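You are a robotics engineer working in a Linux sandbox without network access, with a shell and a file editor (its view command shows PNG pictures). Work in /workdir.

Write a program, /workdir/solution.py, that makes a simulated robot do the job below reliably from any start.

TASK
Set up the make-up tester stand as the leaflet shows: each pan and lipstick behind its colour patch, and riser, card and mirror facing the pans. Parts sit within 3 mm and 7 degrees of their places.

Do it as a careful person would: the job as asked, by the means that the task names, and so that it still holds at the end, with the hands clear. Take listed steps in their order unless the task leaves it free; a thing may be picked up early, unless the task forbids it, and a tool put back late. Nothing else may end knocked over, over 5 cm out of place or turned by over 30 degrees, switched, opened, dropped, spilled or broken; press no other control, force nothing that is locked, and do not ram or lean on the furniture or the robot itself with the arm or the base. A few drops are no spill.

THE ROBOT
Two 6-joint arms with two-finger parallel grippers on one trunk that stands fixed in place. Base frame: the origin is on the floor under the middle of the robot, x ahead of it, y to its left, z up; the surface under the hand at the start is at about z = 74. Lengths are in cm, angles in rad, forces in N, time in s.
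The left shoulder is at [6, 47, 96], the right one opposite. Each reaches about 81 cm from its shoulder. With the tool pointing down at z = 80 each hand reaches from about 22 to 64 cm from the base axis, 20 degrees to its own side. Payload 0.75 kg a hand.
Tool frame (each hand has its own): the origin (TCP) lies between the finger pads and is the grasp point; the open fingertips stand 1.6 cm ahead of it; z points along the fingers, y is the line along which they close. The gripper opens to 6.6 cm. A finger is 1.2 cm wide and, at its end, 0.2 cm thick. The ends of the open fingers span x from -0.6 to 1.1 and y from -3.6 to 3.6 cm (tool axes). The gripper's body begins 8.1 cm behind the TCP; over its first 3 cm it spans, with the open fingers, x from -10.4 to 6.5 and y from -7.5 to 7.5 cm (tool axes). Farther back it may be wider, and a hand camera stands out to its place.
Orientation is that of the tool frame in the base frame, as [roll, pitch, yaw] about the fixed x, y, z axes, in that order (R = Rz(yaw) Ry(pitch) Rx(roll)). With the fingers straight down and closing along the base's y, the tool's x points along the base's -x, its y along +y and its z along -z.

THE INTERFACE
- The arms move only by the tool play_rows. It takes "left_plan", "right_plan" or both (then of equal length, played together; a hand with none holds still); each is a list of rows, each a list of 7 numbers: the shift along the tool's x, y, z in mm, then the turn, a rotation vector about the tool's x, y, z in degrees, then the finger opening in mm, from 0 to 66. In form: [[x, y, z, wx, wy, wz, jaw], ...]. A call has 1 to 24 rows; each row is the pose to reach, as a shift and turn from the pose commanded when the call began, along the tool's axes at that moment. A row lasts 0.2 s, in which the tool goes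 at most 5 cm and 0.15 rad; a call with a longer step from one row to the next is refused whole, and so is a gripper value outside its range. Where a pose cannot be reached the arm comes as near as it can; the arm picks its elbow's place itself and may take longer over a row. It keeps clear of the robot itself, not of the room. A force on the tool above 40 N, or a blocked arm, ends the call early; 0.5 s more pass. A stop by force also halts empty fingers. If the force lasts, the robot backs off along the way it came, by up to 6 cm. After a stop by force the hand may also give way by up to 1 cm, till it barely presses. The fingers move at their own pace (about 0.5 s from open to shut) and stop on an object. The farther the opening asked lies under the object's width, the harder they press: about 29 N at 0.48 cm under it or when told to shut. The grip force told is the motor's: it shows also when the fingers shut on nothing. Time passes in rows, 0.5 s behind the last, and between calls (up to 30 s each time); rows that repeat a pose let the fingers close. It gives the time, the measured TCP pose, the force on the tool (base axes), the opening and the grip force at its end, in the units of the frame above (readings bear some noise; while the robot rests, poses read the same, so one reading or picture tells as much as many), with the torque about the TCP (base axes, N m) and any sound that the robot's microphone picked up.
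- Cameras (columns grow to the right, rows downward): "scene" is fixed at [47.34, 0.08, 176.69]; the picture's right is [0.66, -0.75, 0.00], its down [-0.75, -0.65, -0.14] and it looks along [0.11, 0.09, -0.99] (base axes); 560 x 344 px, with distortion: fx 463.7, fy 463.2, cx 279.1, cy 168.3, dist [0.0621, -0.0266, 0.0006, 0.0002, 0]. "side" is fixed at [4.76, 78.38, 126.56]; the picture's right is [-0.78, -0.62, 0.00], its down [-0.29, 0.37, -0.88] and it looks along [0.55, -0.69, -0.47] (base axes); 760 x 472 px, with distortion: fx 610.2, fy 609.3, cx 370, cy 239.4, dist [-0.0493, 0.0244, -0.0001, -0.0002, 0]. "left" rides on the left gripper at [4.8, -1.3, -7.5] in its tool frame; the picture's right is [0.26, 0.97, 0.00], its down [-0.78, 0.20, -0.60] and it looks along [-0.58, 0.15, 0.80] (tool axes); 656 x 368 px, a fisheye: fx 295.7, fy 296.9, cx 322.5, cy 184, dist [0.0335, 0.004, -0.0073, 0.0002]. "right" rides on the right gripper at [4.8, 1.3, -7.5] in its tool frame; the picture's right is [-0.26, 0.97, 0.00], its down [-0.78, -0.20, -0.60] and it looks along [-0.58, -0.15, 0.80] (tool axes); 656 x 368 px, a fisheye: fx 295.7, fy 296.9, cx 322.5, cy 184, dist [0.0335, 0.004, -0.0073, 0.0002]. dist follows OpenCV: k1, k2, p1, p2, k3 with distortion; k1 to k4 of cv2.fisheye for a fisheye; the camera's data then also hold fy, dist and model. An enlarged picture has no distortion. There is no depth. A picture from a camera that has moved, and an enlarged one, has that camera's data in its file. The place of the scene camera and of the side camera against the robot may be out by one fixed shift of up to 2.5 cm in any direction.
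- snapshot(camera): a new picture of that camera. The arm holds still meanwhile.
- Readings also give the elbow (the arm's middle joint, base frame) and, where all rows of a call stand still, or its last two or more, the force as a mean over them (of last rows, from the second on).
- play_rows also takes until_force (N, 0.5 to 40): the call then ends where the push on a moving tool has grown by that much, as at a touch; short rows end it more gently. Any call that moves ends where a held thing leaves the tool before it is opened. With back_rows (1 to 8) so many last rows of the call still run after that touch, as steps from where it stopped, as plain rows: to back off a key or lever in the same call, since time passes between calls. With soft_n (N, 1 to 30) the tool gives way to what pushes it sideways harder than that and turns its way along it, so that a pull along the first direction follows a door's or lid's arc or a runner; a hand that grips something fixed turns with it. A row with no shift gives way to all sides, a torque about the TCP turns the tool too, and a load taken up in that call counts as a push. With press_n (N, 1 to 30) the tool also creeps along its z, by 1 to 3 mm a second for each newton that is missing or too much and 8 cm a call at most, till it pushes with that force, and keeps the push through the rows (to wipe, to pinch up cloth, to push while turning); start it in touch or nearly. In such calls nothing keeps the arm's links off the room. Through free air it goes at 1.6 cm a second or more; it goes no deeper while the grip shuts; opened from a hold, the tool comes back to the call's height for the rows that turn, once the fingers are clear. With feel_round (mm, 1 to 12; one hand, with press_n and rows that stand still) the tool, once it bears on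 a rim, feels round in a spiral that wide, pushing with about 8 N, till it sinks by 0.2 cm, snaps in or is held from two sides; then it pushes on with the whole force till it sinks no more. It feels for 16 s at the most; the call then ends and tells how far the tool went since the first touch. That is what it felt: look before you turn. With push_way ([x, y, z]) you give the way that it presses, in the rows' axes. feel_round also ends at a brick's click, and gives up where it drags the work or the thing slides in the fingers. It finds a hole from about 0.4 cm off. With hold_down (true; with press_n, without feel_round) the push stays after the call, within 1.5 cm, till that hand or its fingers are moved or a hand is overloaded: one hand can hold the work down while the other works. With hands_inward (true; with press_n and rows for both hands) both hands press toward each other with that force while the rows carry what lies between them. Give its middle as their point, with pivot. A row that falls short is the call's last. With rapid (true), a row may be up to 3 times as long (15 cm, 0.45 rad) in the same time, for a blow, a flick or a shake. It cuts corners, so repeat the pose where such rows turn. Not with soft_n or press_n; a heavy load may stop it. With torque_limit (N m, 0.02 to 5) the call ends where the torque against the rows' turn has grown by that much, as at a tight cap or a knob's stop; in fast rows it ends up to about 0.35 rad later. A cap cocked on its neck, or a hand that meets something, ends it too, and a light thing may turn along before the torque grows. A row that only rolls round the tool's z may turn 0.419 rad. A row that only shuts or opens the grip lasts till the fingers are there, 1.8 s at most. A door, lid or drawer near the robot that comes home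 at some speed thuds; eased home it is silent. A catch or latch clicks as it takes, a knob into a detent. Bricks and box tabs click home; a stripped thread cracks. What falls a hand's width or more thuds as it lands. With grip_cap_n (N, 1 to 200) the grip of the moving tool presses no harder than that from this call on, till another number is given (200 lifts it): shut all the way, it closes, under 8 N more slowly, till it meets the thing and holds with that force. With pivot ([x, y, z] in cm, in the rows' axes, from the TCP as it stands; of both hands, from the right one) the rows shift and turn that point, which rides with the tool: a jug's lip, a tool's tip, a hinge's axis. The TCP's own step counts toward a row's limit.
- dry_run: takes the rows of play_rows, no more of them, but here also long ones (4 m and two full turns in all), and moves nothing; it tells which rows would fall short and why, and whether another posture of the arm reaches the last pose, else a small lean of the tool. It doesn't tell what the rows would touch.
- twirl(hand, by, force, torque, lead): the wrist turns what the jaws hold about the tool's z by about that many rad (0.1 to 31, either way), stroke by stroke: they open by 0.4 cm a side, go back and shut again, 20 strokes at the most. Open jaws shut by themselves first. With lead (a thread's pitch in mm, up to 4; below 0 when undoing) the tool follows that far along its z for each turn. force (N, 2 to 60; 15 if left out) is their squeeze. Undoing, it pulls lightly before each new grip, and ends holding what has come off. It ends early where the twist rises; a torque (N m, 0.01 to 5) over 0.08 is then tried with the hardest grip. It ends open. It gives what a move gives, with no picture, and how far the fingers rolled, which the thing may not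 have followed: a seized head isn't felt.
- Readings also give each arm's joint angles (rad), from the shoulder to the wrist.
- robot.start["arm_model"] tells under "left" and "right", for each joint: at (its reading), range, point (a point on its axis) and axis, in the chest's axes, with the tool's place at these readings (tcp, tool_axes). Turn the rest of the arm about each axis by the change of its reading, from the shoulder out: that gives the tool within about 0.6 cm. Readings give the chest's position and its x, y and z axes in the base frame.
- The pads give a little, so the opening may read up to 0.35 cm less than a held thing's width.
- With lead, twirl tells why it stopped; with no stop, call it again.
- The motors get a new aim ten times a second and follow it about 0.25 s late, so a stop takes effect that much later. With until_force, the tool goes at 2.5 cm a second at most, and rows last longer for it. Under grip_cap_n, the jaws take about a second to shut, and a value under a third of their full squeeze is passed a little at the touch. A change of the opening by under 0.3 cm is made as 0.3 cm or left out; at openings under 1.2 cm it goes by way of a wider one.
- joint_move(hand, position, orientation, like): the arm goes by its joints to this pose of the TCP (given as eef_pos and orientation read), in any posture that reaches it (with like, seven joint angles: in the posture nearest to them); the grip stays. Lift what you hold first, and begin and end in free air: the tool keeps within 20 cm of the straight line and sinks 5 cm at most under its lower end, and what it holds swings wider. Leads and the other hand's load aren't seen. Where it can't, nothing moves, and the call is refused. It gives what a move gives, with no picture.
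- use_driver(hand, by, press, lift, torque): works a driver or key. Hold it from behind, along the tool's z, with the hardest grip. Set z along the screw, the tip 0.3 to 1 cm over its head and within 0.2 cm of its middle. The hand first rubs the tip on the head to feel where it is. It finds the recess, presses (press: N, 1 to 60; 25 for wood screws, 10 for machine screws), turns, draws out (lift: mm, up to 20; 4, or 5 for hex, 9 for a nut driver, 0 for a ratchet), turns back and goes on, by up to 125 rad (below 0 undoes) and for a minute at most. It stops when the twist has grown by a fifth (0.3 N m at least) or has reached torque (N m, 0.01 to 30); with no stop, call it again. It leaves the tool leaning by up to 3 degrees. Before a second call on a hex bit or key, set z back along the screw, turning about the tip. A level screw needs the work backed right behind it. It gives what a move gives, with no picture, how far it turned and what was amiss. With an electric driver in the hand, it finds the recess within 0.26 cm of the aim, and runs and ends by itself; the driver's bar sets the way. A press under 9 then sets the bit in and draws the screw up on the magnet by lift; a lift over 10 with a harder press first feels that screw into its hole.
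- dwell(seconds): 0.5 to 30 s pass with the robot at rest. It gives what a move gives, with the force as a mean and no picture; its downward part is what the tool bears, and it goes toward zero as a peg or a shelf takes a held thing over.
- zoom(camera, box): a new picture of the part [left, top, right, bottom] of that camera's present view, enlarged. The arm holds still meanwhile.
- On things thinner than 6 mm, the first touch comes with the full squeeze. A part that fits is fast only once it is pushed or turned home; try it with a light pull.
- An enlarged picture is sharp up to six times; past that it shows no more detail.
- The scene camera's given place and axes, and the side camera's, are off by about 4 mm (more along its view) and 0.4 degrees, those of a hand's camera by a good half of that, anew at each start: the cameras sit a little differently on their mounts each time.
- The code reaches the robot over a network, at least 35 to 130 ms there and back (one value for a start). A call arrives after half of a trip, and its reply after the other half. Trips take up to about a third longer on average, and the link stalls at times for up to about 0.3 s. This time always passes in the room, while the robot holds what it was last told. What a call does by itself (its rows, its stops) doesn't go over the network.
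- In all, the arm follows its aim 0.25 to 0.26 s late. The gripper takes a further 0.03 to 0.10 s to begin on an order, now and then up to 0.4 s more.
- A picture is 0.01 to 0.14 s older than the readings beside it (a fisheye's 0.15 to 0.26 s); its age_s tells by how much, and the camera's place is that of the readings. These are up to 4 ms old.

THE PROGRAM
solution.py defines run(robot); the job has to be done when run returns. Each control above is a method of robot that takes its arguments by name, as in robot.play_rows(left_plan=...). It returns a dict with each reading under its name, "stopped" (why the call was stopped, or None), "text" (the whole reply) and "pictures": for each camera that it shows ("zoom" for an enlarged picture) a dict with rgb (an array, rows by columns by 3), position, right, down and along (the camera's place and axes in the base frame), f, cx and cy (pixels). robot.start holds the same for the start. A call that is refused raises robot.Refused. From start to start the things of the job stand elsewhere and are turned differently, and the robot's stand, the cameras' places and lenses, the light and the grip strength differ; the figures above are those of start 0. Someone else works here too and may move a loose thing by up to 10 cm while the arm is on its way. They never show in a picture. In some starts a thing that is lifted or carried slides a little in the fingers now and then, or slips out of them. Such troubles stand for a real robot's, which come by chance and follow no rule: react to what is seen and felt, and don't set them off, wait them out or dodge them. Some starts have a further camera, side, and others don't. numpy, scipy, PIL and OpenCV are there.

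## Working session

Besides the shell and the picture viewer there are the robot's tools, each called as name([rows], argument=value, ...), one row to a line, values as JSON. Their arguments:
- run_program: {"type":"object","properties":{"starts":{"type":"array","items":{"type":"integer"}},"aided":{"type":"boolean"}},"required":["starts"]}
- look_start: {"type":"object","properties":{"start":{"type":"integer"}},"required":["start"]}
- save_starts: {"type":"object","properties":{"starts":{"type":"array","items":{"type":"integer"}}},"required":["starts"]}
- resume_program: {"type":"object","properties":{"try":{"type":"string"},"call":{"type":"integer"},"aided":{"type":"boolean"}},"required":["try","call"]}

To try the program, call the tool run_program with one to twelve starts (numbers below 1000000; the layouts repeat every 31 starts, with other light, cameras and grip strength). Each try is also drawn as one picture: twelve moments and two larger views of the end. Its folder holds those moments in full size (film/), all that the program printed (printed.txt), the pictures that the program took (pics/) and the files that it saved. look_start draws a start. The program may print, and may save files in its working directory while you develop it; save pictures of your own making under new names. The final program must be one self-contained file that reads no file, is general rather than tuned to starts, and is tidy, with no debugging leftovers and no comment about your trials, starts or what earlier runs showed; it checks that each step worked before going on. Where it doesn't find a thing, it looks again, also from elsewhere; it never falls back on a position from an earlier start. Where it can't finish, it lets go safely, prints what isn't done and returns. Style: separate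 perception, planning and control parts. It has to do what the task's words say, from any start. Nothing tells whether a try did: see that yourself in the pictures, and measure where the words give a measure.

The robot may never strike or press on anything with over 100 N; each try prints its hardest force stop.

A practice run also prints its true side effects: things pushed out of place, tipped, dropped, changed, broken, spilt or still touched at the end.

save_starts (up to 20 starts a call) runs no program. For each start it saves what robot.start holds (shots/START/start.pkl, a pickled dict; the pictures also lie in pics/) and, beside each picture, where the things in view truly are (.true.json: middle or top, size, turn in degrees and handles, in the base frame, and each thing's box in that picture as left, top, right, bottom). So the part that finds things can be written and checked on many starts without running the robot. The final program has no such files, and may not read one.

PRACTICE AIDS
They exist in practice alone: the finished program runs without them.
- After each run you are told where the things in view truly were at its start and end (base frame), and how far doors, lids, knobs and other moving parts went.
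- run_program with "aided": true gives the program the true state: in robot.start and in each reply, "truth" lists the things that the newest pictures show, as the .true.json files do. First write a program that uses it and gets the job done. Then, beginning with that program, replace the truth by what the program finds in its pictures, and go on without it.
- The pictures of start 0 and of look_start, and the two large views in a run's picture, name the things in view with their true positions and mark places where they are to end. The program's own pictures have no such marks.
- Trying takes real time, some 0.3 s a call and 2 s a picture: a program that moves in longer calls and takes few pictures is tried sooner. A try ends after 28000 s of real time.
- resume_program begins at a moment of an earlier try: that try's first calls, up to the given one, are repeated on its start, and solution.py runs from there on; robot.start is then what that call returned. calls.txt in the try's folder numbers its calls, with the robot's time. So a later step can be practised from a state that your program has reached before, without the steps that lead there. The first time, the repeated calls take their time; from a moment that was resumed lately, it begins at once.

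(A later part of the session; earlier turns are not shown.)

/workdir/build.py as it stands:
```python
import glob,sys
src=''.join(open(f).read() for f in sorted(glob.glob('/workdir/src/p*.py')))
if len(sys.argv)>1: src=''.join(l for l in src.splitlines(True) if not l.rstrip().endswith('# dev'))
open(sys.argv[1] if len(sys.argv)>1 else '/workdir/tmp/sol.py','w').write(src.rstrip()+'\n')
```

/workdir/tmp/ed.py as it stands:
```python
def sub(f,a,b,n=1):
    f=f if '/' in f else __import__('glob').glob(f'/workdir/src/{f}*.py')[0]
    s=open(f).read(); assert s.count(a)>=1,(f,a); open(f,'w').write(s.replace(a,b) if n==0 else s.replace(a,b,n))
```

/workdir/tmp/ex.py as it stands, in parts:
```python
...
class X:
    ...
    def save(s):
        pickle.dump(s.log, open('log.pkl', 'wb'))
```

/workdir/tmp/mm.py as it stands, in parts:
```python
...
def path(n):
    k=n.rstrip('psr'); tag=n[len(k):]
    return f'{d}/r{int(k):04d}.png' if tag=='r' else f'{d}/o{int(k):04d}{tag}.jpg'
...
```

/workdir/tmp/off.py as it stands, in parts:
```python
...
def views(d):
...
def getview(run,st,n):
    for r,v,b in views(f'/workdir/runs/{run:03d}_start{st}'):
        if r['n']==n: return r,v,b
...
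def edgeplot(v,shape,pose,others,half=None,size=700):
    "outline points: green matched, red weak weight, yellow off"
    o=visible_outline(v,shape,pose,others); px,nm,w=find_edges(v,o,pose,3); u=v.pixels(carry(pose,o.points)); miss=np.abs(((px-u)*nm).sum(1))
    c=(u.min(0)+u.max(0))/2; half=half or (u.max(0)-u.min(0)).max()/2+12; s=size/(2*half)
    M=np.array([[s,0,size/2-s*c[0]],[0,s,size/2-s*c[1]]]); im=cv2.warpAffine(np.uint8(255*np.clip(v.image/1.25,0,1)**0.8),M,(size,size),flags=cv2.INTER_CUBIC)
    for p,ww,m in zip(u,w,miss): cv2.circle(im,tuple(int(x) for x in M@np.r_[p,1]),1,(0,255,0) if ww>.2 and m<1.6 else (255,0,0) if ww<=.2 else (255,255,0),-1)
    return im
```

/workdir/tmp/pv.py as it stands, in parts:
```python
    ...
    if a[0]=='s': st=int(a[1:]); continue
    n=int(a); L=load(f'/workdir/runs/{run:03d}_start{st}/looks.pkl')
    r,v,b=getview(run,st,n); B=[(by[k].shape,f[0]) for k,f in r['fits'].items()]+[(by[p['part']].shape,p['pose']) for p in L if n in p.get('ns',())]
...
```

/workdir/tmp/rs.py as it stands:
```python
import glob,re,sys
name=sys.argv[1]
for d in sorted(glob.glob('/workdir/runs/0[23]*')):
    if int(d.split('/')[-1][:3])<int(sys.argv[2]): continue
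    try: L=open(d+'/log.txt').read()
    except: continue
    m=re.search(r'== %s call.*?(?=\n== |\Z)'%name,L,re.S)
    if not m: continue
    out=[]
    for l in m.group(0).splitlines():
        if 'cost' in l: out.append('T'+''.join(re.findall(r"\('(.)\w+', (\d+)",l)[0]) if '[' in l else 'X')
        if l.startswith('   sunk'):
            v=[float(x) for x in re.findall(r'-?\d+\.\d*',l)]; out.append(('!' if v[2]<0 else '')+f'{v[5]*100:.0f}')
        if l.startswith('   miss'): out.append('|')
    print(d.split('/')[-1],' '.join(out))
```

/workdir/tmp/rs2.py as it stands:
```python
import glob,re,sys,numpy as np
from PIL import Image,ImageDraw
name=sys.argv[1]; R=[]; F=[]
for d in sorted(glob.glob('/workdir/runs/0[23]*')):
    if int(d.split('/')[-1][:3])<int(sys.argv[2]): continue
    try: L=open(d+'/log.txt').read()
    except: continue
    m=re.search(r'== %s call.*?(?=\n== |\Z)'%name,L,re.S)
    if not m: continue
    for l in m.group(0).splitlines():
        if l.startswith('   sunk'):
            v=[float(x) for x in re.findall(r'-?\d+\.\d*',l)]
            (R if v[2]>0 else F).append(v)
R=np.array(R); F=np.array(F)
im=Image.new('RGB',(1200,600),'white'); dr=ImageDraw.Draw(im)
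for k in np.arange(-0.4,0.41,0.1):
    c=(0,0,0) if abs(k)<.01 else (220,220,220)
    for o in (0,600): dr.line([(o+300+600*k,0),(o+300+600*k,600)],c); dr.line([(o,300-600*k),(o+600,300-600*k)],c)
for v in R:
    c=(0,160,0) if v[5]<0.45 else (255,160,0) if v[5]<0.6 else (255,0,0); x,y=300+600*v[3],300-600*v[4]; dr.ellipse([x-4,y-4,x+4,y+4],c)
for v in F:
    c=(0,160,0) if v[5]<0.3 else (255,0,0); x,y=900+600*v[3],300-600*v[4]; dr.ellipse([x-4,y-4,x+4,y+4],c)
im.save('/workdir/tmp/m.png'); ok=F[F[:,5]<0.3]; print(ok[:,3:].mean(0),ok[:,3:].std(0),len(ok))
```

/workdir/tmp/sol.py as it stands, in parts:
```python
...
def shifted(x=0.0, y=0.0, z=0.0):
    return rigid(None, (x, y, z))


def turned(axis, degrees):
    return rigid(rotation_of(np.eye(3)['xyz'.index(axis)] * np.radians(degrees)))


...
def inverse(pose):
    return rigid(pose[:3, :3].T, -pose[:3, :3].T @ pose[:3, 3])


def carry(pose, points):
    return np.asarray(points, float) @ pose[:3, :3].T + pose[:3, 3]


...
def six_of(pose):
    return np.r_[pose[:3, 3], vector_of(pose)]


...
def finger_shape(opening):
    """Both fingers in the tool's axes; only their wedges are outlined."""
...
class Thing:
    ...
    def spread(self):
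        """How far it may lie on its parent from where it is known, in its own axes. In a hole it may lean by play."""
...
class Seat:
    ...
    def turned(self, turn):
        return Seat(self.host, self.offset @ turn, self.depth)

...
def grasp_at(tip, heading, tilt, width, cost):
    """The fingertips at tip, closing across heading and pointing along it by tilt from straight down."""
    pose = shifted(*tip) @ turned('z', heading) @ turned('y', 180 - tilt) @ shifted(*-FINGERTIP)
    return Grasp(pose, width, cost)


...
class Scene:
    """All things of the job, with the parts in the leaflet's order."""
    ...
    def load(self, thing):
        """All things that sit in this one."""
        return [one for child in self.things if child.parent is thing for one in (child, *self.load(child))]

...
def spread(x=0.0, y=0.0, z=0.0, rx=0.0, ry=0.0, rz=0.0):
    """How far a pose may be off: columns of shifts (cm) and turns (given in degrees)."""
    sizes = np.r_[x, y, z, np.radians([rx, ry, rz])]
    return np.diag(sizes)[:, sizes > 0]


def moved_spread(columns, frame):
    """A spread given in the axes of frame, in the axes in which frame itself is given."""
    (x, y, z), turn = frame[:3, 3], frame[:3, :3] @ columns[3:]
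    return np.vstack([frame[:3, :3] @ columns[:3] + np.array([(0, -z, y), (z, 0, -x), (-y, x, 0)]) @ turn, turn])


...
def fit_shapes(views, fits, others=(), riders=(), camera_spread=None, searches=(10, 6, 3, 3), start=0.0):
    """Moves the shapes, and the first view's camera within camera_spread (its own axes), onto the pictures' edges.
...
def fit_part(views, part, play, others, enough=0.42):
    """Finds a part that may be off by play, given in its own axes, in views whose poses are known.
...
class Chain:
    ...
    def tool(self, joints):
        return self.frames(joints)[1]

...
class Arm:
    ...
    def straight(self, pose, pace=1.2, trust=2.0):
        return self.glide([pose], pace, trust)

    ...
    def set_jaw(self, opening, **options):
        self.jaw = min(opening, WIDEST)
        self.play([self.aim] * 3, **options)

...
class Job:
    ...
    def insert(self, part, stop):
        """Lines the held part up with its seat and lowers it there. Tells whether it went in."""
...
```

View /workdir/tmp/m.png

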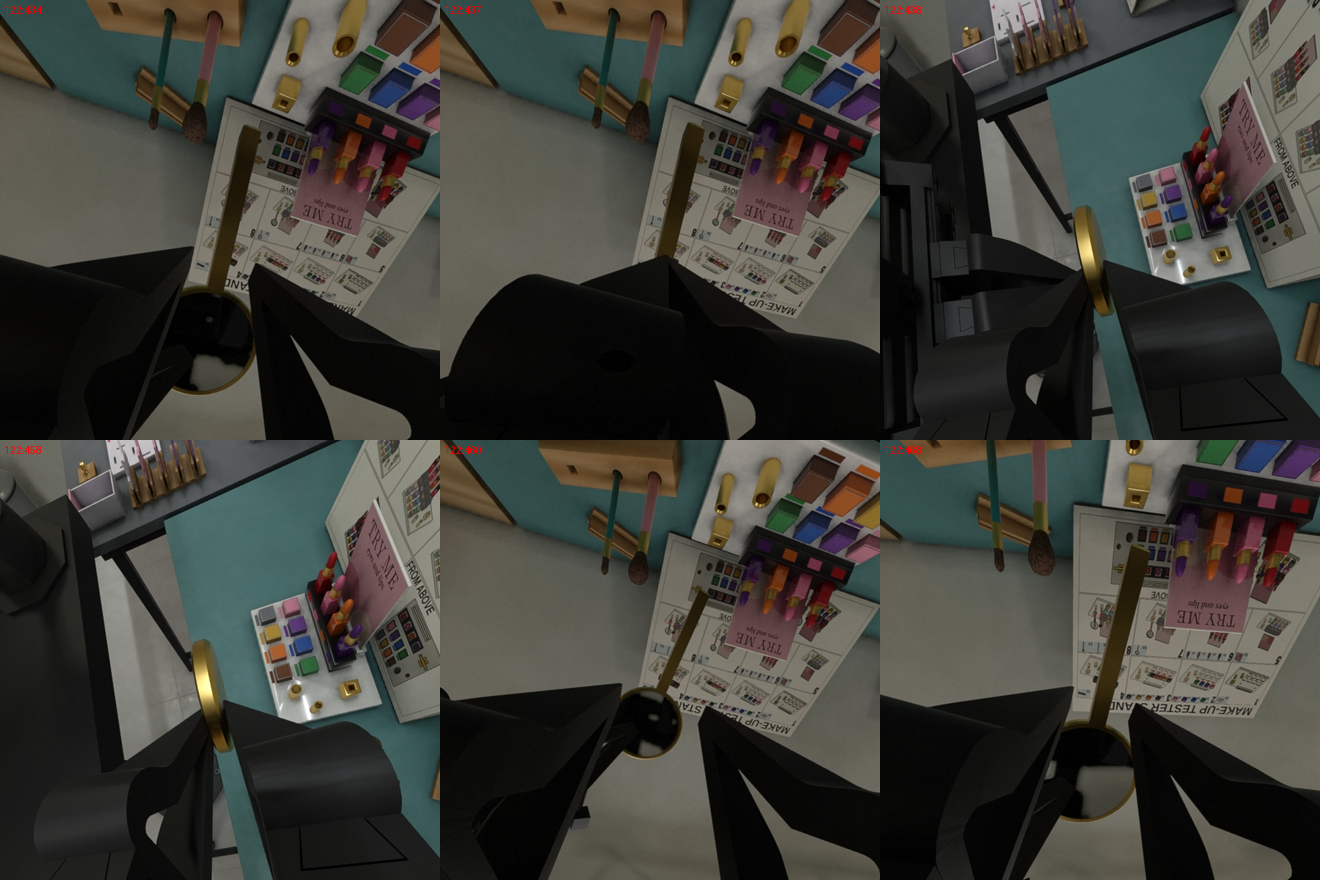

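```bash
cd /workdir && cat > tmp/t2.py <<'EOF'
import sys,glob; sys.path.insert(0,'/workdir/tmp')
from off import *
for d in sorted(glob.glob('/workdir/runs/035*')):
    st=int(d.split('start')[1]); res={'left':[],'right':[]}; m0={}
    for k,(r,v,b) in enumerate(views(d)):
        if r['load'] or v.focal>320 or len(res[r['arm']])>14 or k%2: continue
        v.pose=m=inverse(r['tool'])@r['cam']; m0[r['arm']]=m
        f=Fit(finger_shape(round(r['width'],2)),np.eye(4)); fit_shapes([v],[f],camera_spread=spread(0.2,0.2,0.3,0.2,0.2,0.2),searches=(10,6,3,3))
        res[r['arm']].append((r['width'],f.share,*(v.pose-m)[:3,3]))
    for a in res:
        R=np.array(res[a]); o=R[:,0]>6
        print(st,a[0],m0[a][:3,3].round(2),'open',np.median(R[o,1:],axis=0).round(2),R[o,2:].std(0).round(2),'part',np.median(R[~o,1:],axis=0).round(2) if (~o).any() else '')
EOF
python3 tmp/t2.py
```

```text
120 l [ 4.82 -1.08 -7.6 ] open [ 0.58  0.01  0.01 -0.  ] [0.01 0.01 0.02] part [ 0.61  0.01  0.   -0.03]
120 r [ 5.02  1.25 -7.32] open [ 0.6  -0.01  0.01 -0.01] [0.   0.   0.01] part [ 0.68  0.05  0.05 -0.19]
121 l [ 4.7  -1.2  -7.39] open [ 0.57 -0.01  0.01  0.02] [0. 0. 0.] part [ 0.61 -0.    0.   -0.01]
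121 r [ 4.74  1.14 -7.33] open [ 0.6   0.01 -0.    0.01] [0. 0. 0.] part [ 0.64  0.02  0.01 -0.07]
122 l [ 4.47 -1.3  -7.4 ] open [ 0.5  -0.01  0.    0.04] [0.   0.   0.01] part [ 0.58  0.01 -0.02  0.01]
122 r [ 5.06  1.18 -7.6 ] open [nan nan nan nan] [nan nan nan] part [ 0.7   0.06  0.03 -0.19]
123 l [ 4.42 -1.   -7.33] open [ 0.57 -0.02  0.01  0.05] [0. 0. 0.] part [ 0.61 -0.01  0.01  0.01]
123 r [ 4.61  1.36 -7.44] open [ 0.54 -0.   -0.    0.01] [0. 0. 0.] part [ 0.67  0.02  0.02 -0.04]
124 l [ 4.82 -1.48 -7.67] open [ 0.58  0.01 -0.01 -0.03] [0.   0.   0.02] part [ 0.63  0.01 -0.02 -0.05]
124 r [ 5.02  1.6  -7.54] open [nan nan nan nan] [nan nan nan] part [ 0.71  0.03  0.04 -0.1 ]
125 l [ 4.99 -1.48 -7.59] open [ 0.59  0.   -0.01 -0.03] [0.   0.   0.01] part [ 0.64  0.01 -0.02 -0.08]
125 r [ 4.56  1.24 -7.4 ] open [nan nan nan nan] [nan nan nan] part [ 0.7   0.06  0.05 -0.17]
126 l [ 4.87 -1.34 -7.51] open [ 0.52  0.01 -0.01 -0.07] [0.04 0.01 0.11] part [ 0.61  0.04 -0.04 -0.15]
126 r [ 4.95  1.41 -7.54] open [ 0.57 -0.01  0.    0.  ] [0.01 0.   0.02] part [ 0.66  0.03  0.08 -0.11]
127 l [ 4.83 -1.55 -7.53] open [ 0.59 -0.01 -0.01 -0.  ] [0. 0. 0.] part [ 0.64  0.01 -0.02 -0.06]
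127 r [ 4.66  1.6  -7.67] open [ 0.62 -0.01 -0.    0.02] [0. 0. 0.] part [ 0.72  0.02 -0.   -0.08]
128 l [ 4.99 -1.32 -7.65] open [ 0.57  0.   -0.01 -0.02] [0. 0. 0.] part [ 0.63  0.01 -0.01 -0.04]
128 r [ 4.66  1.37 -7.43] open [ 0.61  0.01  0.06 -0.05] [0. 0. 0.] part [ 0.72 -0.01  0.04  0.02]
129 l [ 4.59 -1.34 -7.35] open [ 0.58 -0.01  0.01  0.04] [0. 0. 0.] part [ 0.62  0.03 -0.02 -0.09]
129 r [ 5.04  1.3  -7.49] open [ 0.56  0.01  0.02 -0.04] [0.02 0.02 0.05] part [ 0.7   0.05  0.03 -0.16]
130 l [ 4.96 -1.41 -7.4 ] open [ 0.56 -0.01 -0.01 -0.01] [0. 0. 0.] part [ 0.66 -0.   -0.01 -0.05]
130 r [ 4.91  1.41 -7.39] open [ 0.6  -0.06  0.02  0.12] [0. 0. 0.] part [ 0.7   0.06  0.08 -0.17]
131 l [ 5.03 -1.47 -7.69] open [ 0.52 -0.   -0.01 -0.01] [0.01 0.01 0.02] part [ 0.63  0.03 -0.02 -0.08]
131 r [ 4.8   1.33 -7.3 ] open [ 0.56 -0.01  0.01  0.02] [0. 0. 0.] part [ 0.7   0.02  0.   -0.07]
numpy/_core/fromnumeric.py:3860: RuntimeWarning: Mean of empty slice.
  return _methods._mean(a, axis=axis, dtype=dtype,
numpy/_core/_methods.py:136: RuntimeWarning: invalid value encountered in divide
  ret = um.true_divide(
numpy/_core/_methods.py:222: RuntimeWarning: Degrees of freedom <= 0 for slice
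  ret = _var(a, axis=axis, dtype=dtype, out=out, ddof=ddof,
numpy/_core/_methods.py:180: RuntimeWarning: invalid value encountered in divide
  arrmean = um.true_divide(arrmean, div, out=arrmean,
numpy/_core/_methods.py:211: RuntimeWarning: invalid value encountered in divide
  ret = um.true_divide(
```

```bash
cd /workdir && cat > tmp/e.py <<'EOF'
from ed import sub
sub('p25','''def mirror_grasps():
    on_stem = [grasp_at((0, 0, z), heading, tilt, 0.8, abs(tilt - 45) / 60 + abs(z - 5) / 5)
               for z in (4, 5, 6) for heading in (0, 90, 180, 270) for tilt in (-75, -60, -45, *range(35, 90, 7))]
''','''def shaft_grasps(width, heights, headings, tilts):
    """Across a thin shaft, with the fingertips past its axis or, where it lies on the table, just down to that."""
    return [grasp_at(carry(turned('z', heading), (past * np.sign(tilt), 0, z)), heading, tilt, width,
                     abs(tilt - 43) / 60 + abs(z - 5) / 5 + (past == 0))
            for z in heights for heading in headings for tilt in tilts for past in (0.35, 0)[:1 + (abs(tilt) >= 60)]]


def mirror_grasps():
    on_stem = shaft_grasps(0.8, (4, 5, 6), (0, 90, 180, 270), (-75, -60, -45, *range(35, 90, 7)))
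''')
sub('p25','''    return [grasp_at((0, 0, z), 0, tilt, width, abs(tilt - 40) / 60 + abs(z - 5) / 6 + 0.5 * (tilt < 0))
            for z in (4, 5, 6, 7.3) for tilt in (-60, -45, *range(30, 80, 6))]
''','''    return shaft_grasps(width, (4, 5, 6, 7.3), (0,), (-60, -45, *range(30, 80, 6)))
''')
sub('p25','''    @functools.cached_property
    def entry(self):''','''    def fits(self, opening):
        """Whether shut fingers that read this opening have the part between them; their pads give a little."""
        return max(0.9 * self.width - 0.27, 0.08) < opening < 1.1 * self.width + 0.06

    @functools.cached_property
    def entry(self):''')
sub('p70','''            if abs(arm.width + 0.07 - grasp.width) > 0.12 + 0.1 * grasp.width:
''','''            if arm.width < 0.1 and part.stand and part.parent:  # they shut just short of a thin part
                print('   deeper')  # dev
                pose = shifted(*0.6 * arm.pose[:3, 2]) @ pose
                arm.set_jaw(grasp.opening)
                arm.straight(arm.pose @ shifted(z=0.6))
                arm.set_jaw(0)
            if not grasp.fits(arm.width):
''')
EOF
(cd tmp && python3 e.py) && python3 build.py && cat tmp/pl.py && tail -5 tmp/pl_all.txt | cut -c1-300
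```

```text
# offline planning of all layouts: python3 tmp/pl.py part-name-filter [layouts]
from off import *
import multiprocessing as mp
F=pickle.load(open('/workdir/tmp/feet.pkl','rb'))
class OA(sol.Arm):
    def __init__(s,st,name):
        s.name=name; s.chain=Chain(st['arm_model'][name],st['chest position']); s.read(st)
        s.calibration=Calibration(s.chain,s.joints); s.load=s.grasp=None; s.jaw=6.6
        s.mount=inverse(s.chain.tool(s.joints))@camera_pose(st['pictures'][name])
def world(i):
    T=truth(i); S=Scene()
    for t in S.things:
        if t.parent is None and tname(t.name) in T: S.settle(t,tpose(T[tname(t.name)]))
    b=T['big blusher brush']; S.settle(S.things[2],tpose(b)@shifted(5.5,0,0)); bx,by=S.base.pose[:2,3]
    L=[r for r in F[i] if r[0]=='leaflet' and r[3]>0.85]
    S.settle(S.leaflet,L[0][2] if L else standing(66.8 if bx>53.3 else 61.8,by+3,-90))
    f=sorted([r for r in F[i] if r[0]=='foot' and r[3]>0.3],key=lambda r:-r[5])
    p=f[0][2] if f else standing(bx+13,-15,-80)
    S.settle(S.things[3],standing(p[0,3],p[1,3],wrapped(yaw_of(p)+90,180)-90))
    return S
def desc(s):
    g=s.grasp; z=g.pose[:3,2]; tip=carry(g.pose,FINGERTIP)
    return f"{s.arm.name[0]}({tip[0]:.0f},{tip[2]:.0f} t{180-lean_of(g.pose):.0f}{' L%d'%g.lean if g.lean else ''} c{s.cost:.1f})"
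def one(i):
    S=world(i); st=pickle.load(open(f'/workdir/shots/{i}/start.pkl','rb')); arms=[OA(st,n) for n in('left','right')]; out=[]
    for p in S.parts:
        if any(k in p.name for k in sys.argv[1].split(',')):
            for _ in range(2):
                t=time.time(); c,steps=plan(S,p,arms)
                out.append(f"{short(p.name)} {c:.1f} "+(' '.join(desc(s) for s in steps[:2])+(f' M{steps[2].cost:.1f}' if len(steps)>2 else '') if steps else 'NONE')+f' {time.time()-t:.0f}s')
                if not steps or steps[1].seat.host is not None: break
                p.put(steps[1].seat.pose)
        p.put(p.home.pose,p.home.host); p.seated=p.home
    return f'{i}: '+' | '.join(out)
if __name__=='__main__':
    print('\n'.join(mp.Pool(2).map(one,[int(a) for a in sys.argv[2:]] or range(31),1)))
26: greenP 0.7 l(0,1 t15 c0.0) l(0,1 t15 c0.7) 0s | blueP 0.7 l(0,1 t15 c0.0) l(0,1 t15 c0.7) 0s | purpleP 1.3 l(0,1 t35 c0.0) l(0,1 t35 c0.7) 0s | pinkP 0.7 l(0,1 t15 c0.0) l(0,1 t15 c0.7) 0s | brownP 0.7 l(0,1 t15 c0.0) l(0,1 t15 c0.7) 0s | orangeP 0.7 l(0,1 t15 c0.0) l(0,1 t15 c0.7) 0s | goldP 1.
27: greenP 0.7 l(0,1 t15 c0.0) l(0,1 t15 c0.7) 0s | blueP 0.7 l(0,1 t15 c0.0) l(0,1 t15 c0.7) 0s | purpleP 0.7 l(0,1 t15 c0.0) l(0,1 t15 c0.7) 0s | pinkP 0.7 l(0,1 t15 c0.0) l(0,1 t15 c0.7) 0s | brownP 0.7 l(0,1 t15 c0.0) l(0,1 t15 c0.7) 0s | orangeP 0.8 l(0,1 t15 c0.0) l(0,1 t15 c0.7) 0s | goldP 0.
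28: greenP 1.0 l(0,1 t15 c0.0) l(0,1 t15 c0.9) 0s | blueP 0.9 l(0,1 t15 c0.0) l(0,1 t15 c0.9) 0s | purpleP 1.1 l(0,1 t25 c0.1) l(0,1 t25 c0.8) 0s | pinkP 0.7 l(0,1 t15 c0.0) l(0,1 t15 c0.7) 0s | brownP 0.7 l(0,1 t15 c0.0) l(0,1 t15 c0.7) 0s | orangeP 0.7 l(0,1 t15 c0.0) l(0,1 t15 c0.7) 0s | goldP 0.
29: greenP 0.9 l(0,1 t15 c0.0) l(0,1 t15 c0.9) 0s | blueP 0.9 l(0,1 t15 c0.0) l(0,1 t15 c0.9) 0s | purpleP 0.9 l(0,1 t20 c0.0) l(0,1 t20 c0.7) 0s | pinkP 0.8 l(0,1 t15 c0.1) l(0,1 t15 c0.7) 0s | brownP 0.7 l(0,1 t15 c0.0) l(0,1 t15 c0.7) 0s | orangeP 0.7 l(0,1 t15 c0.0) l(0,1 t15 c0.7) 0s | goldP 0.
30: greenP 1.0 l(0,1 t15 c0.0) l(0,1 t15 c1.0) 0s | blueP 0.9 l(0,1 t15 c0.0) l(0,1 t15 c0.8) 0s | purpleP 0.8 l(0,1 t15 c0.0) l(0,1 t15 c0.7) 0s | pinkP 0.7 l(0,1 t15 c0.0) l(0,1 t15 c0.7) 0s | brownP 0.8 l(0,1 t15 c0.0) l(0,1 t15 c0.8) 0s | orangeP 0.7 l(0,1 t15 c0.0) l(0,1 t15 c0.7) 0s | goldP 0.
```

```bash
cd /workdir && time python3 tmp/pl.py riser,mirror,brush | cut -c1-260
```

```text
0: riser 0.7 l(0,1 t10 c0.0) l(0,1 t10 c0.7) 0s | mirror 3.2 r(1,10 t45 c0.3) l(0,6 t63 c0.2) M1.1 1s | big brush 0.2 r(0,5 t42 c0.0) r(0,5 t42 c0.1) 0s | slim brush 0.1 r(0,5 t42 c0.0) r(0,5 t42 c0.1) 0s
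1: riser 1.1 l(0,1 t20 c0.0) l(0,1 t20 c0.8) 0s | mirror 3.2 r(1,10 t45 c0.0) l(0,6 t63 c0.4) M1.1 1s | big brush 0.2 r(0,5 t42 c0.0) r(0,5 t42 c0.2) 0s | slim brush 0.1 r(0,5 t42 c0.0) r(0,5 t42 c0.1) 0s
2: riser 0.3 l(0,1 t10 c0.0) l(0,1 t10 c0.3) 0s | mirror 0.9 r(0,5 t49 c0.0) r(0,5 t49 c0.8) 0s | big brush 0.0 r(0,5 t42 c0.0) r(0,5 t42 c0.0) 0s | slim brush 0.0 r(0,5 t42 c0.0) r(0,5 t42 c0.0) 0s
3: riser 0.6 l(0,1 t10 c0.1) l(0,1 t10 c0.5) 0s | mirror 2.9 r(1,10 t45 c0.0) l(0,6 t63 c0.2) M1.1 1s | big brush 0.2 r(0,5 t42 c0.0) r(0,5 t42 c0.2) 0s | slim brush 0.1 r(0,5 t42 c0.0) r(0,5 t42 c0.1) 0s
4: riser 1.1 l(0,1 t15 c0.0) l(0,1 t15 c1.0) 0s | mirror 2.9 r(1,10 t45 c0.0) l(0,6 t63 c0.2) M1.1 1s | big brush 0.1 r(0,5 t42 c0.0) r(0,5 t42 c0.1) 0s | slim brush 0.1 r(0,5 t42 c0.0) r(0,5 t42 c0.1) 0s
5: riser 0.3 l(0,1 t10 c0.0) l(0,1 t10 c0.3) 0s | mirror 1.2 r(-0,5 t56 c0.1) l(-0,11 t30 c0.0) M0.1 2s | big brush 0.2 r(0,5 t42 c0.1) r(0,5 t42 c0.1) 0s | slim brush 0.1 r(0,5 t42 c0.0) r(0,5 t42 c0.1) 0s
6: riser 1.1 l(0,1 t20 c0.0) l(0,1 t20 c0.8) 0s | mirror 3.2 r(1,10 t75 c0.1) l(0,5 t56 c0.3) M1.3 1s | big brush 0.2 r(0,5 t42 c0.1) r(0,5 t42 c0.1) 0s | slim brush 0.1 r(0,5 t42 c0.0) r(0,5 t42 c0.1) 0s
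7: riser 0.4 l(0,1 t10 c0.0) l(0,1 t10 c0.4) 0s | mirror 1.4 r(0,6 t56 c0.0) r(0,6 t56 c0.9) 0s | big brush 0.0 r(0,5 t42 c0.0) r(0,5 t42 c0.0) 0s | slim brush 0.0 r(0,5 t42 c0.0) r(0,5 t42 c0.0) 0s
8: riser 1.6 l(0,1 t25 c0.1) l(0,1 t25 c1.2) 0s | mirror 3.1 r(1,10 t75 c0.0) l(0,5 t56 c0.3) M1.3 1s | big brush 0.4 r(0,5 t48 c0.2) r(0,5 t48 c0.1) 0s | slim brush 0.0 r(0,5 t42 c0.0) r(0,5 t42 c0.0) 0s
9: riser 1.6 l(0,1 t20 c0.0) l(0,1 t20 c1.3) 0s | mirror 3.2 r(1,10 t45 c0.0) l(0,6 t63 c0.5) M1.1 1s | big brush 0.2 r(0,5 t42 c0.0) r(0,5 t42 c0.2) 0s | slim brush 0.1 r(0,5 t42 c0.0) r(0,5 t42 c0.1) 0s
10: riser 0.8 l(0,1 t10 c0.0) l(0,1 t10 c0.8) 0s | mirror 2.9 r(1,10 t75 c0.0) l(0,5 t56 c0.2) M1.4 1s | big brush 0.1 r(0,5 t42 c0.0) r(0,5 t42 c0.1) 0s | slim brush 0.0 r(0,5 t42 c0.0) r(0,5 t42 c0.0) 0s
11: riser 0.4 l(0,1 t10 c0.0) l(0,1 t10 c0.4) 0s | mirror 0.3 r(-0,5 t42 c0.0) r(-0,5 t42 c0.3) 0s | big brush 0.2 r(0,5 t54 c0.0) r(0,5 t54 c0.0) 0s | slim brush 0.0 r(0,5 t42 c0.0) r(0,5 t42 c0.0) 0s
12: riser 0.4 l(0,1 t10 c0.0) l(0,1 t10 c0.4) 0s | mirror 1.4 r(1,10 t45 c0.0) r(1,10 t45 c0.5) 0s | big brush 0.1 r(0,5 t42 c0.0) r(0,5 t42 c0.1) 0s | slim brush 0.0 r(0,5 t42 c0.0) r(0,5 t42 c0.0) 0s
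13: riser 0.4 l(0,1 t10 c0.0) l(0,1 t10 c0.4) 0s | mirror 2.4 r(1,10 t60 c0.0) r(1,10 t60 c1.4) 0s | big brush 0.1 r(0,5 t42 c0.0) r(0,5 t42 c0.1) 0s | slim brush 0.1 r(0,5 t42 c0.0) r(0,5 t42 c0.0) 0s
14: riser 0.3 l(0,1 t10 c0.0) l(0,1 t10 c0.3) 0s | mirror 1.4 r(-0,5 t56 c0.3) l(-0,11 t30 c0.0) M0.1 1s | big brush 0.2 l(0,5 t48 c0.1) l(0,5 t48 c0.0) 0s | slim brush 0.1 r(0,5 t42 c0.0) r(0,5 t42 c0.1) 0s
15: riser 0.8 l(0,1 t15 c0.0) l(0,1 t15 c0.6) 0s | mirror 5.0 r(1,10 t45 c0.3) l(0,6 t63 c1.4) M1.1 1s | big brush 0.2 r(0,5 t42 c0.0) r(0,5 t42 c0.2) 0s | slim brush 0.2 r(0,5 t42 c0.0) r(0,5 t42 c0.2) 0s
16: riser 1.7 l(0,1 t15 c0.3) l(0,1 t15 c1.3) 0s | mirror 3.5 r(1,10 t45 c0.0) l(0,6 t63 c0.8) M1.1 1s | big brush 0.1 r(0,5 t42 c0.0) r(0,5 t42 c0.1) 0s | slim brush 0.1 r(0,5 t42 c0.0) r(0,5 t42 c0.1) 0s
17: riser 1.0 l(0,1 t20 c0.0) l(0,1 t20 c0.8) 0s | mirror 3.0 r(1,10 t75 c0.0) l(0,5 t56 c0.3) M1.3 1s | big brush 0.3 r(0,5 t42 c0.0) r(0,5 t42 c0.2) 0s | slim brush 0.2 r(0,5 t42 c0.0) r(0,5 t42 c0.1) 0s
18: riser 0.4 l(0,1 t10 c0.0) l(0,1 t10 c0.4) 0s | mirror 2.2 r(1,10 t60 c0.0) r(1,10 t60 c1.2) 0s | big brush 0.0 r(0,5 t42 c0.0) r(0,5 t42 c0.0) 0s | slim brush 0.0 r(0,5 t42 c0.0) r(0,5 t42 c0.0) 0s
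19: riser 1.0 l(0,1 t15 c0.0) l(0,1 t15 c0.9) 0s | mirror 3.0 r(1,10 t75 c0.1) l(0,5 t56 c0.2) M1.3 1s | big brush 0.6 r(0,5 t54 c0.1) r(0,5 t54 c0.3) 0s | slim brush 0.3 r(0,5 t42 c0.0) r(0,5 t42 c0.3) 0s
20: riser 0.5 l(0,1 t10 c0.0) l(0,1 t10 c0.5) 0s | mirror 2.9 r(1,10 t45 c0.0) l(0,6 t63 c0.2) M1.1 1s | big brush 0.4 l(0,5 t48 c0.3) l(0,5 t48 c0.0) 0s | slim brush 1.0 l(0,5 t54 c0.7) l(0,5 t54 c0.1) 0s
21: riser 0.9 l(0,1 t15 c0.0) l(0,1 t15 c0.8) 0s | mirror 1.8 r(1,10 t60 c0.0) r(1,10 t60 c0.8) 0s | big brush 0.4 r(0,5 t54 c0.1) r(0,5 t54 c0.1) 0s | slim brush 0.0 r(0,5 t42 c0.0) r(0,5 t42 c0.0) 0s
22: riser 1.5 l(0,1 t20 c0.0) l(0,1 t20 c1.2) 0s | mirror 3.1 r(1,10 t75 c0.0) l(0,5 t56 c0.4) M1.3 1s | big brush 0.5 r(0,5 t54 c0.0) r(0,5 t54 c0.3) 0s | slim brush 0.2 r(0,5 t42 c0.0) r(0,5 t42 c0.2) 0s
23: riser 1.2 l(0,1 t20 c0.0) l(0,1 t20 c0.9) 0s | mirror 3.1 r(1,10 t45 c0.1) l(0,6 t63 c0.3) M1.1 1s | big brush 0.5 r(0,5 t42 c0.2) r(0,5 t42 c0.2) 0s | slim brush 0.1 r(0,5 t42 c0.0) r(0,5 t42 c0.1) 0s
24: riser 0.5 l(0,1 t10 c0.0) l(0,1 t10 c0.5) 0s | mirror 2.8 r(1,10 t75 c0.0) l(0,5 t56 c0.1) M1.3 1s | big brush 0.4 r(0,5 t54 c0.1) r(0,5 t54 c0.2) 0s | slim brush 0.1 r(0,5 t42 c0.0) r(0,5 t42 c0.1) 0s
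25: riser 0.3 l(0,1 t10 c0.0) l(0,1 t10 c0.3) 0s | mirror 2.2 r(0,6 t42 c0.0) l(-0,4 t63 c0.1) M1.4 1s | big brush 1.4 l(0,5 t42 c1.2) l(0,5 t42 c0.1) 0s | slim brush 2.0 l(0,7 t54 c1.4) l(0,7 t54 c0.0) 0s
26: riser 0.3 l(0,1 t10 c0.0) l(0,1 t10 c0.3) 0s | mirror 1.1 r(-0,5 t56 c0.0) l(-0,11 t30 c0.0) M0.1 1s | big brush 0.1 l(0,5 t42 c0.1) l(0,5 t42 c0.0) 0s | slim brush 0.3 r(0,5 t42 c0.0) r(0,5 t42 c0.3) 0s
27: riser 0.4 l(0,1 t10 c0.1) l(0,1 t10 c0.3) 0s | mirror 1.1 r(-0,5 t56 c0.0) l(-0,11 t30 c0.0) M0.1 1s | big brush 0.2 l(0,5 t42 c0.2) l(0,5 t42 c0.0) 0s | slim brush 0.2 r(0,5 t42 c0.0) r(0,5 t42 c0.1) 0s
28: riser 1.3 l(0,1 t20 c0.0) l(0,1 t20 c1.0) 0s | mirror 3.2 r(1,10 t45 c0.1) l(0,6 t63 c0.4) M1.1 1s | big brush 0.1 r(0,5 t42 c0.0) r(0,5 t42 c0.1) 0s | slim brush 0.1 r(0,5 t42 c0.0) r(0,5 t42 c0.0) 0s
29: riser 1.1 l(0,1 t20 c0.0) l(0,1 t20 c0.9) 0s | mirror 3.5 r(1,10 t45 c0.4) l(0,6 t63 c0.4) M1.1 1s | big brush 0.3 r(0,5 t42 c0.0) r(0,5 t42 c0.3) 0s | slim brush 0.2 r(0,5 t42 c0.0) r(0,5 t42 c0.2) 0s
30: riser 1.0 l(0,1 t15 c0.1) l(0,1 t15 c0.8) 0s | mirror 3.2 r(1,10 t75 c0.0) l(0,5 t56 c0.5) M1.3 1s | big brush 0.2 r(0,5 t54 c0.0) r(0,5 t54 c0.0) 0s | slim brush 0.1 r(0,5 t42 c0.0) r(0,5 t42 c0.0) 0s
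real	0m32.091s
user	1m1.378s
sys	0m0.293s
```

```bash
cd /workdir && python3 tmp/rs.py mirror 28 | cut -c1-220; python3 tmp/rs2.py mirror 28
```

```text
028_start68 Tr45 | 181 148 !156 | 160 149 148 !155 | 123 !2
028_start74 Tr45 | | | 154 146 !1
028_start79 Tr75 | 132 !10
028_start80 Tr56 | 195 201 195 199 188 141 !98 | 171 143 !90 | 111 !89 | 122 !87 X Tr56 | 124 !77 | 112 !36
028_start81 Tr45 | 163 144 !167 | 126 !-1
028_start82 Tr60 | 127 !5
028_start83 Tr60 | 168 167 163 163 116 !8
028_start85 Tr45 | 156 136 !11
028_start86 Tr75 | 163 139 !6
028_start88 Tr56 Tl28 | 132 !-5
028_start89 Tr56 | 121 !-8
028_start90 Tr45 | 166 145 !3
030_start101 Tr75 | 157 119 !-3
030_start102 Tr45 | 116 !3
030_start103 Tr75 | 125 !14
030_start104 Tr42 | | 109 !3
030_start106 Tr60 Tr56 X X
030_start109 Tr60 | 176 134 !5
030_start118 Tr49 | 124 !8
030_start91 Tr45 | 165 125 !1
030_start92 Tr75 | 161 137 !5
030_start95 Tr49 | 158 157 167 158 130 !36
030_start96 Tr45 | | 163 143 !19
030_start98 Tr56 Tl28 | 157 139 !-4
034_start112 Tr49
035_start120 Tr56 Tl28 | 128 !-5
035_start121 Tr45 | 142 !7
035_start122 Tr45 Tr45 Tr45 Tr44 Tr45 Tr45 Tr45 | 111 !10
035_start123 Tr75 | 112 !7
035_start124 Tr45 | 135 !12
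035_start125 Tr45 | 115 !7
035_start126 Tr49 | 173 154 156 141 !10
035_start127 Tr45 | 112 !6
035_start128 Tr45 | 161 139 !3
035_start129 Tr56 Tl28 | | 154 127 !-4
035_start130 Tr75 | 123 !6
035_start131 Tr56 | 177 166 151 152 139 !19
037_start122 Tr45 Tr45 Tr45
[0.01393939 0.03787879 0.04878788] [0.04578867 0.06123762 0.06404343] 33
```

```bash
cd /workdir && sed -n '/== mirror/,/== big/p' runs/028_start80/log.txt | grep -v "  look" | cut -c1-110 | head -60;  sed -n '/== mirror/,/== big/p' runs/028_start68/log.txt | grep -v "  look" | cut -c1-110 | head -24
```

```text
== mirror call 422
mirror cost 1.78 [('right', 56, 0.0, 0.8), ('right', 56, 0.0, 0.8)] (2, 0)
  part [434, 435] 0.37/0.42/332 [ 0.02 -0.34 -0.12] [-7.1 -0.2 -0.5]
  part [439, 440] 0.37/0.48/316 [ 0.03 -0.33 -0.11] [-7.  -0.4 -0.4]
   miss [-0.06  0.1   2.32] [ 0.2  0.2 -0.3]
   sunk [0.   0.   1.22] [-0.12  0.31  1.95]
   sunk [ 0.15 -0.31  1.22] [-0.04  0.06  2.01]
   sunk [ 0.27 -0.41  1.22] [ 0.09 -0.05  1.95]
   sunk [ 0.31 -0.18  1.22] [-0.04  0.02  1.99]
   sunk [0.23 0.05 1.22] [0.1  0.32 1.88]
   sunk [-0.07 -0.23  1.22] [0.08 0.03 1.41]
   sunk [ 0.05  0.02 -0.15] [-0.19  0.43  0.98]
  part [449, 450] 0.36/0.45/351 [ 0.02 -0.13 -0.02] [-5.8 -0.1 -0. ]
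  part [454, 455] 0.38/0.50/322 [ 0.04 -0.04 -0.04] [-5.5 -0.4 -0.2]
   miss [-0.08  0.08  2.69] [ 0.3  0.5 -0.3]
   sunk [0.   0.   1.22] [-0.08  0.1   1.71]
   sunk [ 0.11 -0.14  1.22] [0.03 0.05 1.43]
   sunk [ 0.02  0.03 -0.15] [-0.17  0.39  0.9 ]
  part [460, 461] 0.37/0.47/333 [ 0.03 -0.21 -0.07] [-6.2 -0.4 -0.4]
  part [465, 466] 0.38/0.53/312 [ 0.03 -0.23 -0.1 ] [-6.1 -0.3 -0.2]
   miss [-0.12  0.01  2.29] [-0.1  0.3 -0.1]
   sunk [0.   0.   1.22] [0.08 0.1  1.11]
   sunk [ 0.05  0.06 -0.15] [-0.18  0.38  0.89]
  part [470, 471] 0.40/0.47/342 [-0.   -0.06 -0.04] [-5.1  0.  -0. ]
  part [475, 476] 0.41/0.51/320 [-0.01 -0.12 -0.12] [-5.2  0.1 -0. ]
   miss [-0.04  0.08  2.37] [ 0.1  0.2 -0.1]
   sunk [0.   0.   1.22] [0.04 0.11 1.22]
   sunk [ 0.02  0.07 -0.15] [-0.14  0.31  0.87]
  part [480, 481] 0.38/0.46/336 [-0.01 -0.09 -0.09] [-4.7  0.  -0.2]
Trouble: the mirror did not go in.
mirror cost 100.0 None None
Trouble: no way was found for the mirror.
mirror cost 1.31 [('right', 56, 0.0, 0.8), ('right', 56, 0.0, 0.8)] (2, 0)
  part [484, 485] 0.40/0.43/339 [-0.   -0.05 -0.13] [-4.5 -0.1 -0.5]
  part [489, 490] 0.40/0.52/320 [-0.   -0.07 -0.12] [-4.7  0.  -0. ]
   miss [-0.1  -0.01  2.26] [0.  0.3 0.1]
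   sunk [0.   0.   1.22] [0.01 0.06 1.24]
   sunk [ 0.01  0.04 -0.15] [-0.12  0.25  0.77]
  part [494, 495] 0.39/0.47/337 [ 0.03  0.01 -0.06] [-4.2 -0.3 -0.3]
  part [499, 500] 0.38/0.56/304 [ 0.01 -0.04 -0.1 ] [-4.4 -0.2 -0. ]
   miss [ 0.09 -0.08  1.93] [-0.1 -0.2  0. ]
   sunk [0.   0.   1.22] [ 0.05 -0.08  1.12]
   sunk [ 0.03 -0.05 -0.15] [ 0.05 -0.05  0.36]
  part [503, 504] 0.39/0.54/296 [-0.03  0.05 -0.1 ] [-3.7  0.2  0.2]
   seen [ 0.06 -0.08  0.37] [ 0.3 -0.3  0.1]
  part [507, 508] 0.65/0.66/223 [0. 0. 0.] [-0.  -0.  -0.1]
   left mirror [ 0.01 -0.01  0.  ] [-0.6 -0.1 -1.3] 0.65 0.66 / 0.65 0.66
== big brush call 508
== mirror call 422
mirror cost 2.69 [('right', 45, 0.0, 0.65), ('left', 63, 0.0, 0.8)] (3, 0)
  part [434] 0.76/0.66/45 [-0.07 -0.01  0.04] [-0.1  0.3 -0.1]
  part [436] 0.81/0.72/255 [0.14 0.25 0.14] [ 0.5 -0.3  1.7]
  part [438] 0.75/0.74/160 [ 0.   -0.05  0.09] [0.5 0.1 0.1]
  part [446, 447] 0.63/0.90/350 [ 0.01 -0.15  0.24] [ 0.2  0.1 -1. ]
  part [451, 452] 0.64/0.88/312 [ 0.04  0.01 -0.06] [-0.3 -0.5 -1.2]
   miss [-0.08 -0.09  1.75] [-0.8 -0.1 -0.3]
   sunk [0.   0.   1.22] [0.24 0.18 1.81]
   sunk [-0.27 -0.22  1.22] [-0.04 -0.02  1.48]
   sunk [-0.02 -0.01 -0.15] [0.2  0.52 1.56]
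  part [457, 458] 0.64/0.90/351 [-0.05 -0.47  0.11] [-3.8  0.7 -1.1]
  part [462, 463] 0.67/0.92/335 [-0.    0.04 -0.07] [-0.4 -0.1 -0.9]
   miss [0.07 0.03 2.06] [-0.4 -1.   0.3]
   sunk [0.   0.   1.22] [0.1 0.1 1.6]
   sunk [-0.13 -0.14  1.22] [ 0.03 -0.04  1.49]
   sunk [-0.29 -0.25  1.22] [-0.07 -0.07  1.48]
   sunk [-0.04 -0.04 -0.15] [0.16 0.52 1.55]
  part [469, 470] 0.68/0.90/359 [-0.03 -0.52  0.05] [-4.4  0.3 -0.9]
  part [474, 475] 0.69/0.92/338 [-0.01  0.1  -0.02] [ 0.   0.  -0.8]
   miss [0.01 0.05 2.16] [ 0.3 -0.5  0.3]
   sunk [0.   0.   1.22] [0.01 0.05 1.23]
   sunk [ 0.01  0.03 -0.15] [-0.    0.07  0.02]
  part [478, 479] 0.59/0.72/281 [ 0.03 -0.03  0.02] [-0.1 -0.3 -0.6]
```

```bash
cd /workdir && cat > tmp/t2.py <<'EOF'
import sys,glob; sys.path.insert(0,'/workdir/tmp')
from off import *
S={t.name:t for t in Scene().things}
ims=[]
for run,st,ns in ((28,80,(434,435)),(35,131,None),(35,126,None)):
    L=load(f'/workdir/runs/{run:03d}_start{st}/looks.pkl'); rec=[r for r in L if r.get('part')=='mirror' and len(r['ns'])==2][0 if ns else 1]
    V=[getview(run,st,n) for n in rec['ns']]; tool=V[0][0]['tool']
    oth=[(S[k].shape,f[0]) for k,f in {**V[0][0]['fits'],**V[1][0]['fits']}.items() if k!='mirror']+V[0][2]+V[1][2]
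    P=S['mirror']; P.put(rec['before']); play=moved_spread(spread(0.2,0.04,0.2,0.7,3,0.7),inverse(P.pose)@tool@shifted(*FINGERTIP))
    f=fit_part([v for r,v,b in V],P,play,oth); d=six_of(inverse(rec['before'])@f.pose); print(st,(inverse(tool)@rec['before'])[:3,:3].round(1).tolist(),f.share,f.fill,d[:3].round(2),np.degrees(d[3:]).round(1))
    for r,v,b in V: ims.append(edgeplot(v,P.shape,f.pose,[TABLE,*oth],size=440))
Image.fromarray(np.vstack([np.hstack(ims[i::2]) for i in range(2)])).save('tmp/m.png')
EOF
python3 tmp/t2.py
```

```text
80 [[0.0, -0.6, -0.8], [-1.0, 0.0, 0.0], [0.0, 0.8, -0.6]] 0.5100671106706905 0.8621067552989364 [ 0.   -0.31 -0.11] [-3.7 -0.4 -0.1]
131 [[0.0, -0.6, -0.8], [-1.0, 0.0, 0.0], [-0.0, 0.8, -0.6]] 0.7615893989298715 0.947960427447488 [-0.01 -0.02  0.17] [-1.2  0.1  0.2]
126 [[-0.0, -0.7, -0.8], [-1.0, 0.0, 0.0], [0.0, 0.8, -0.7]] 0.7581699296851638 0.9387886127389824 [ 0.08 -0.01 -0.02] [ 0.  -0.5 -0.5]
```

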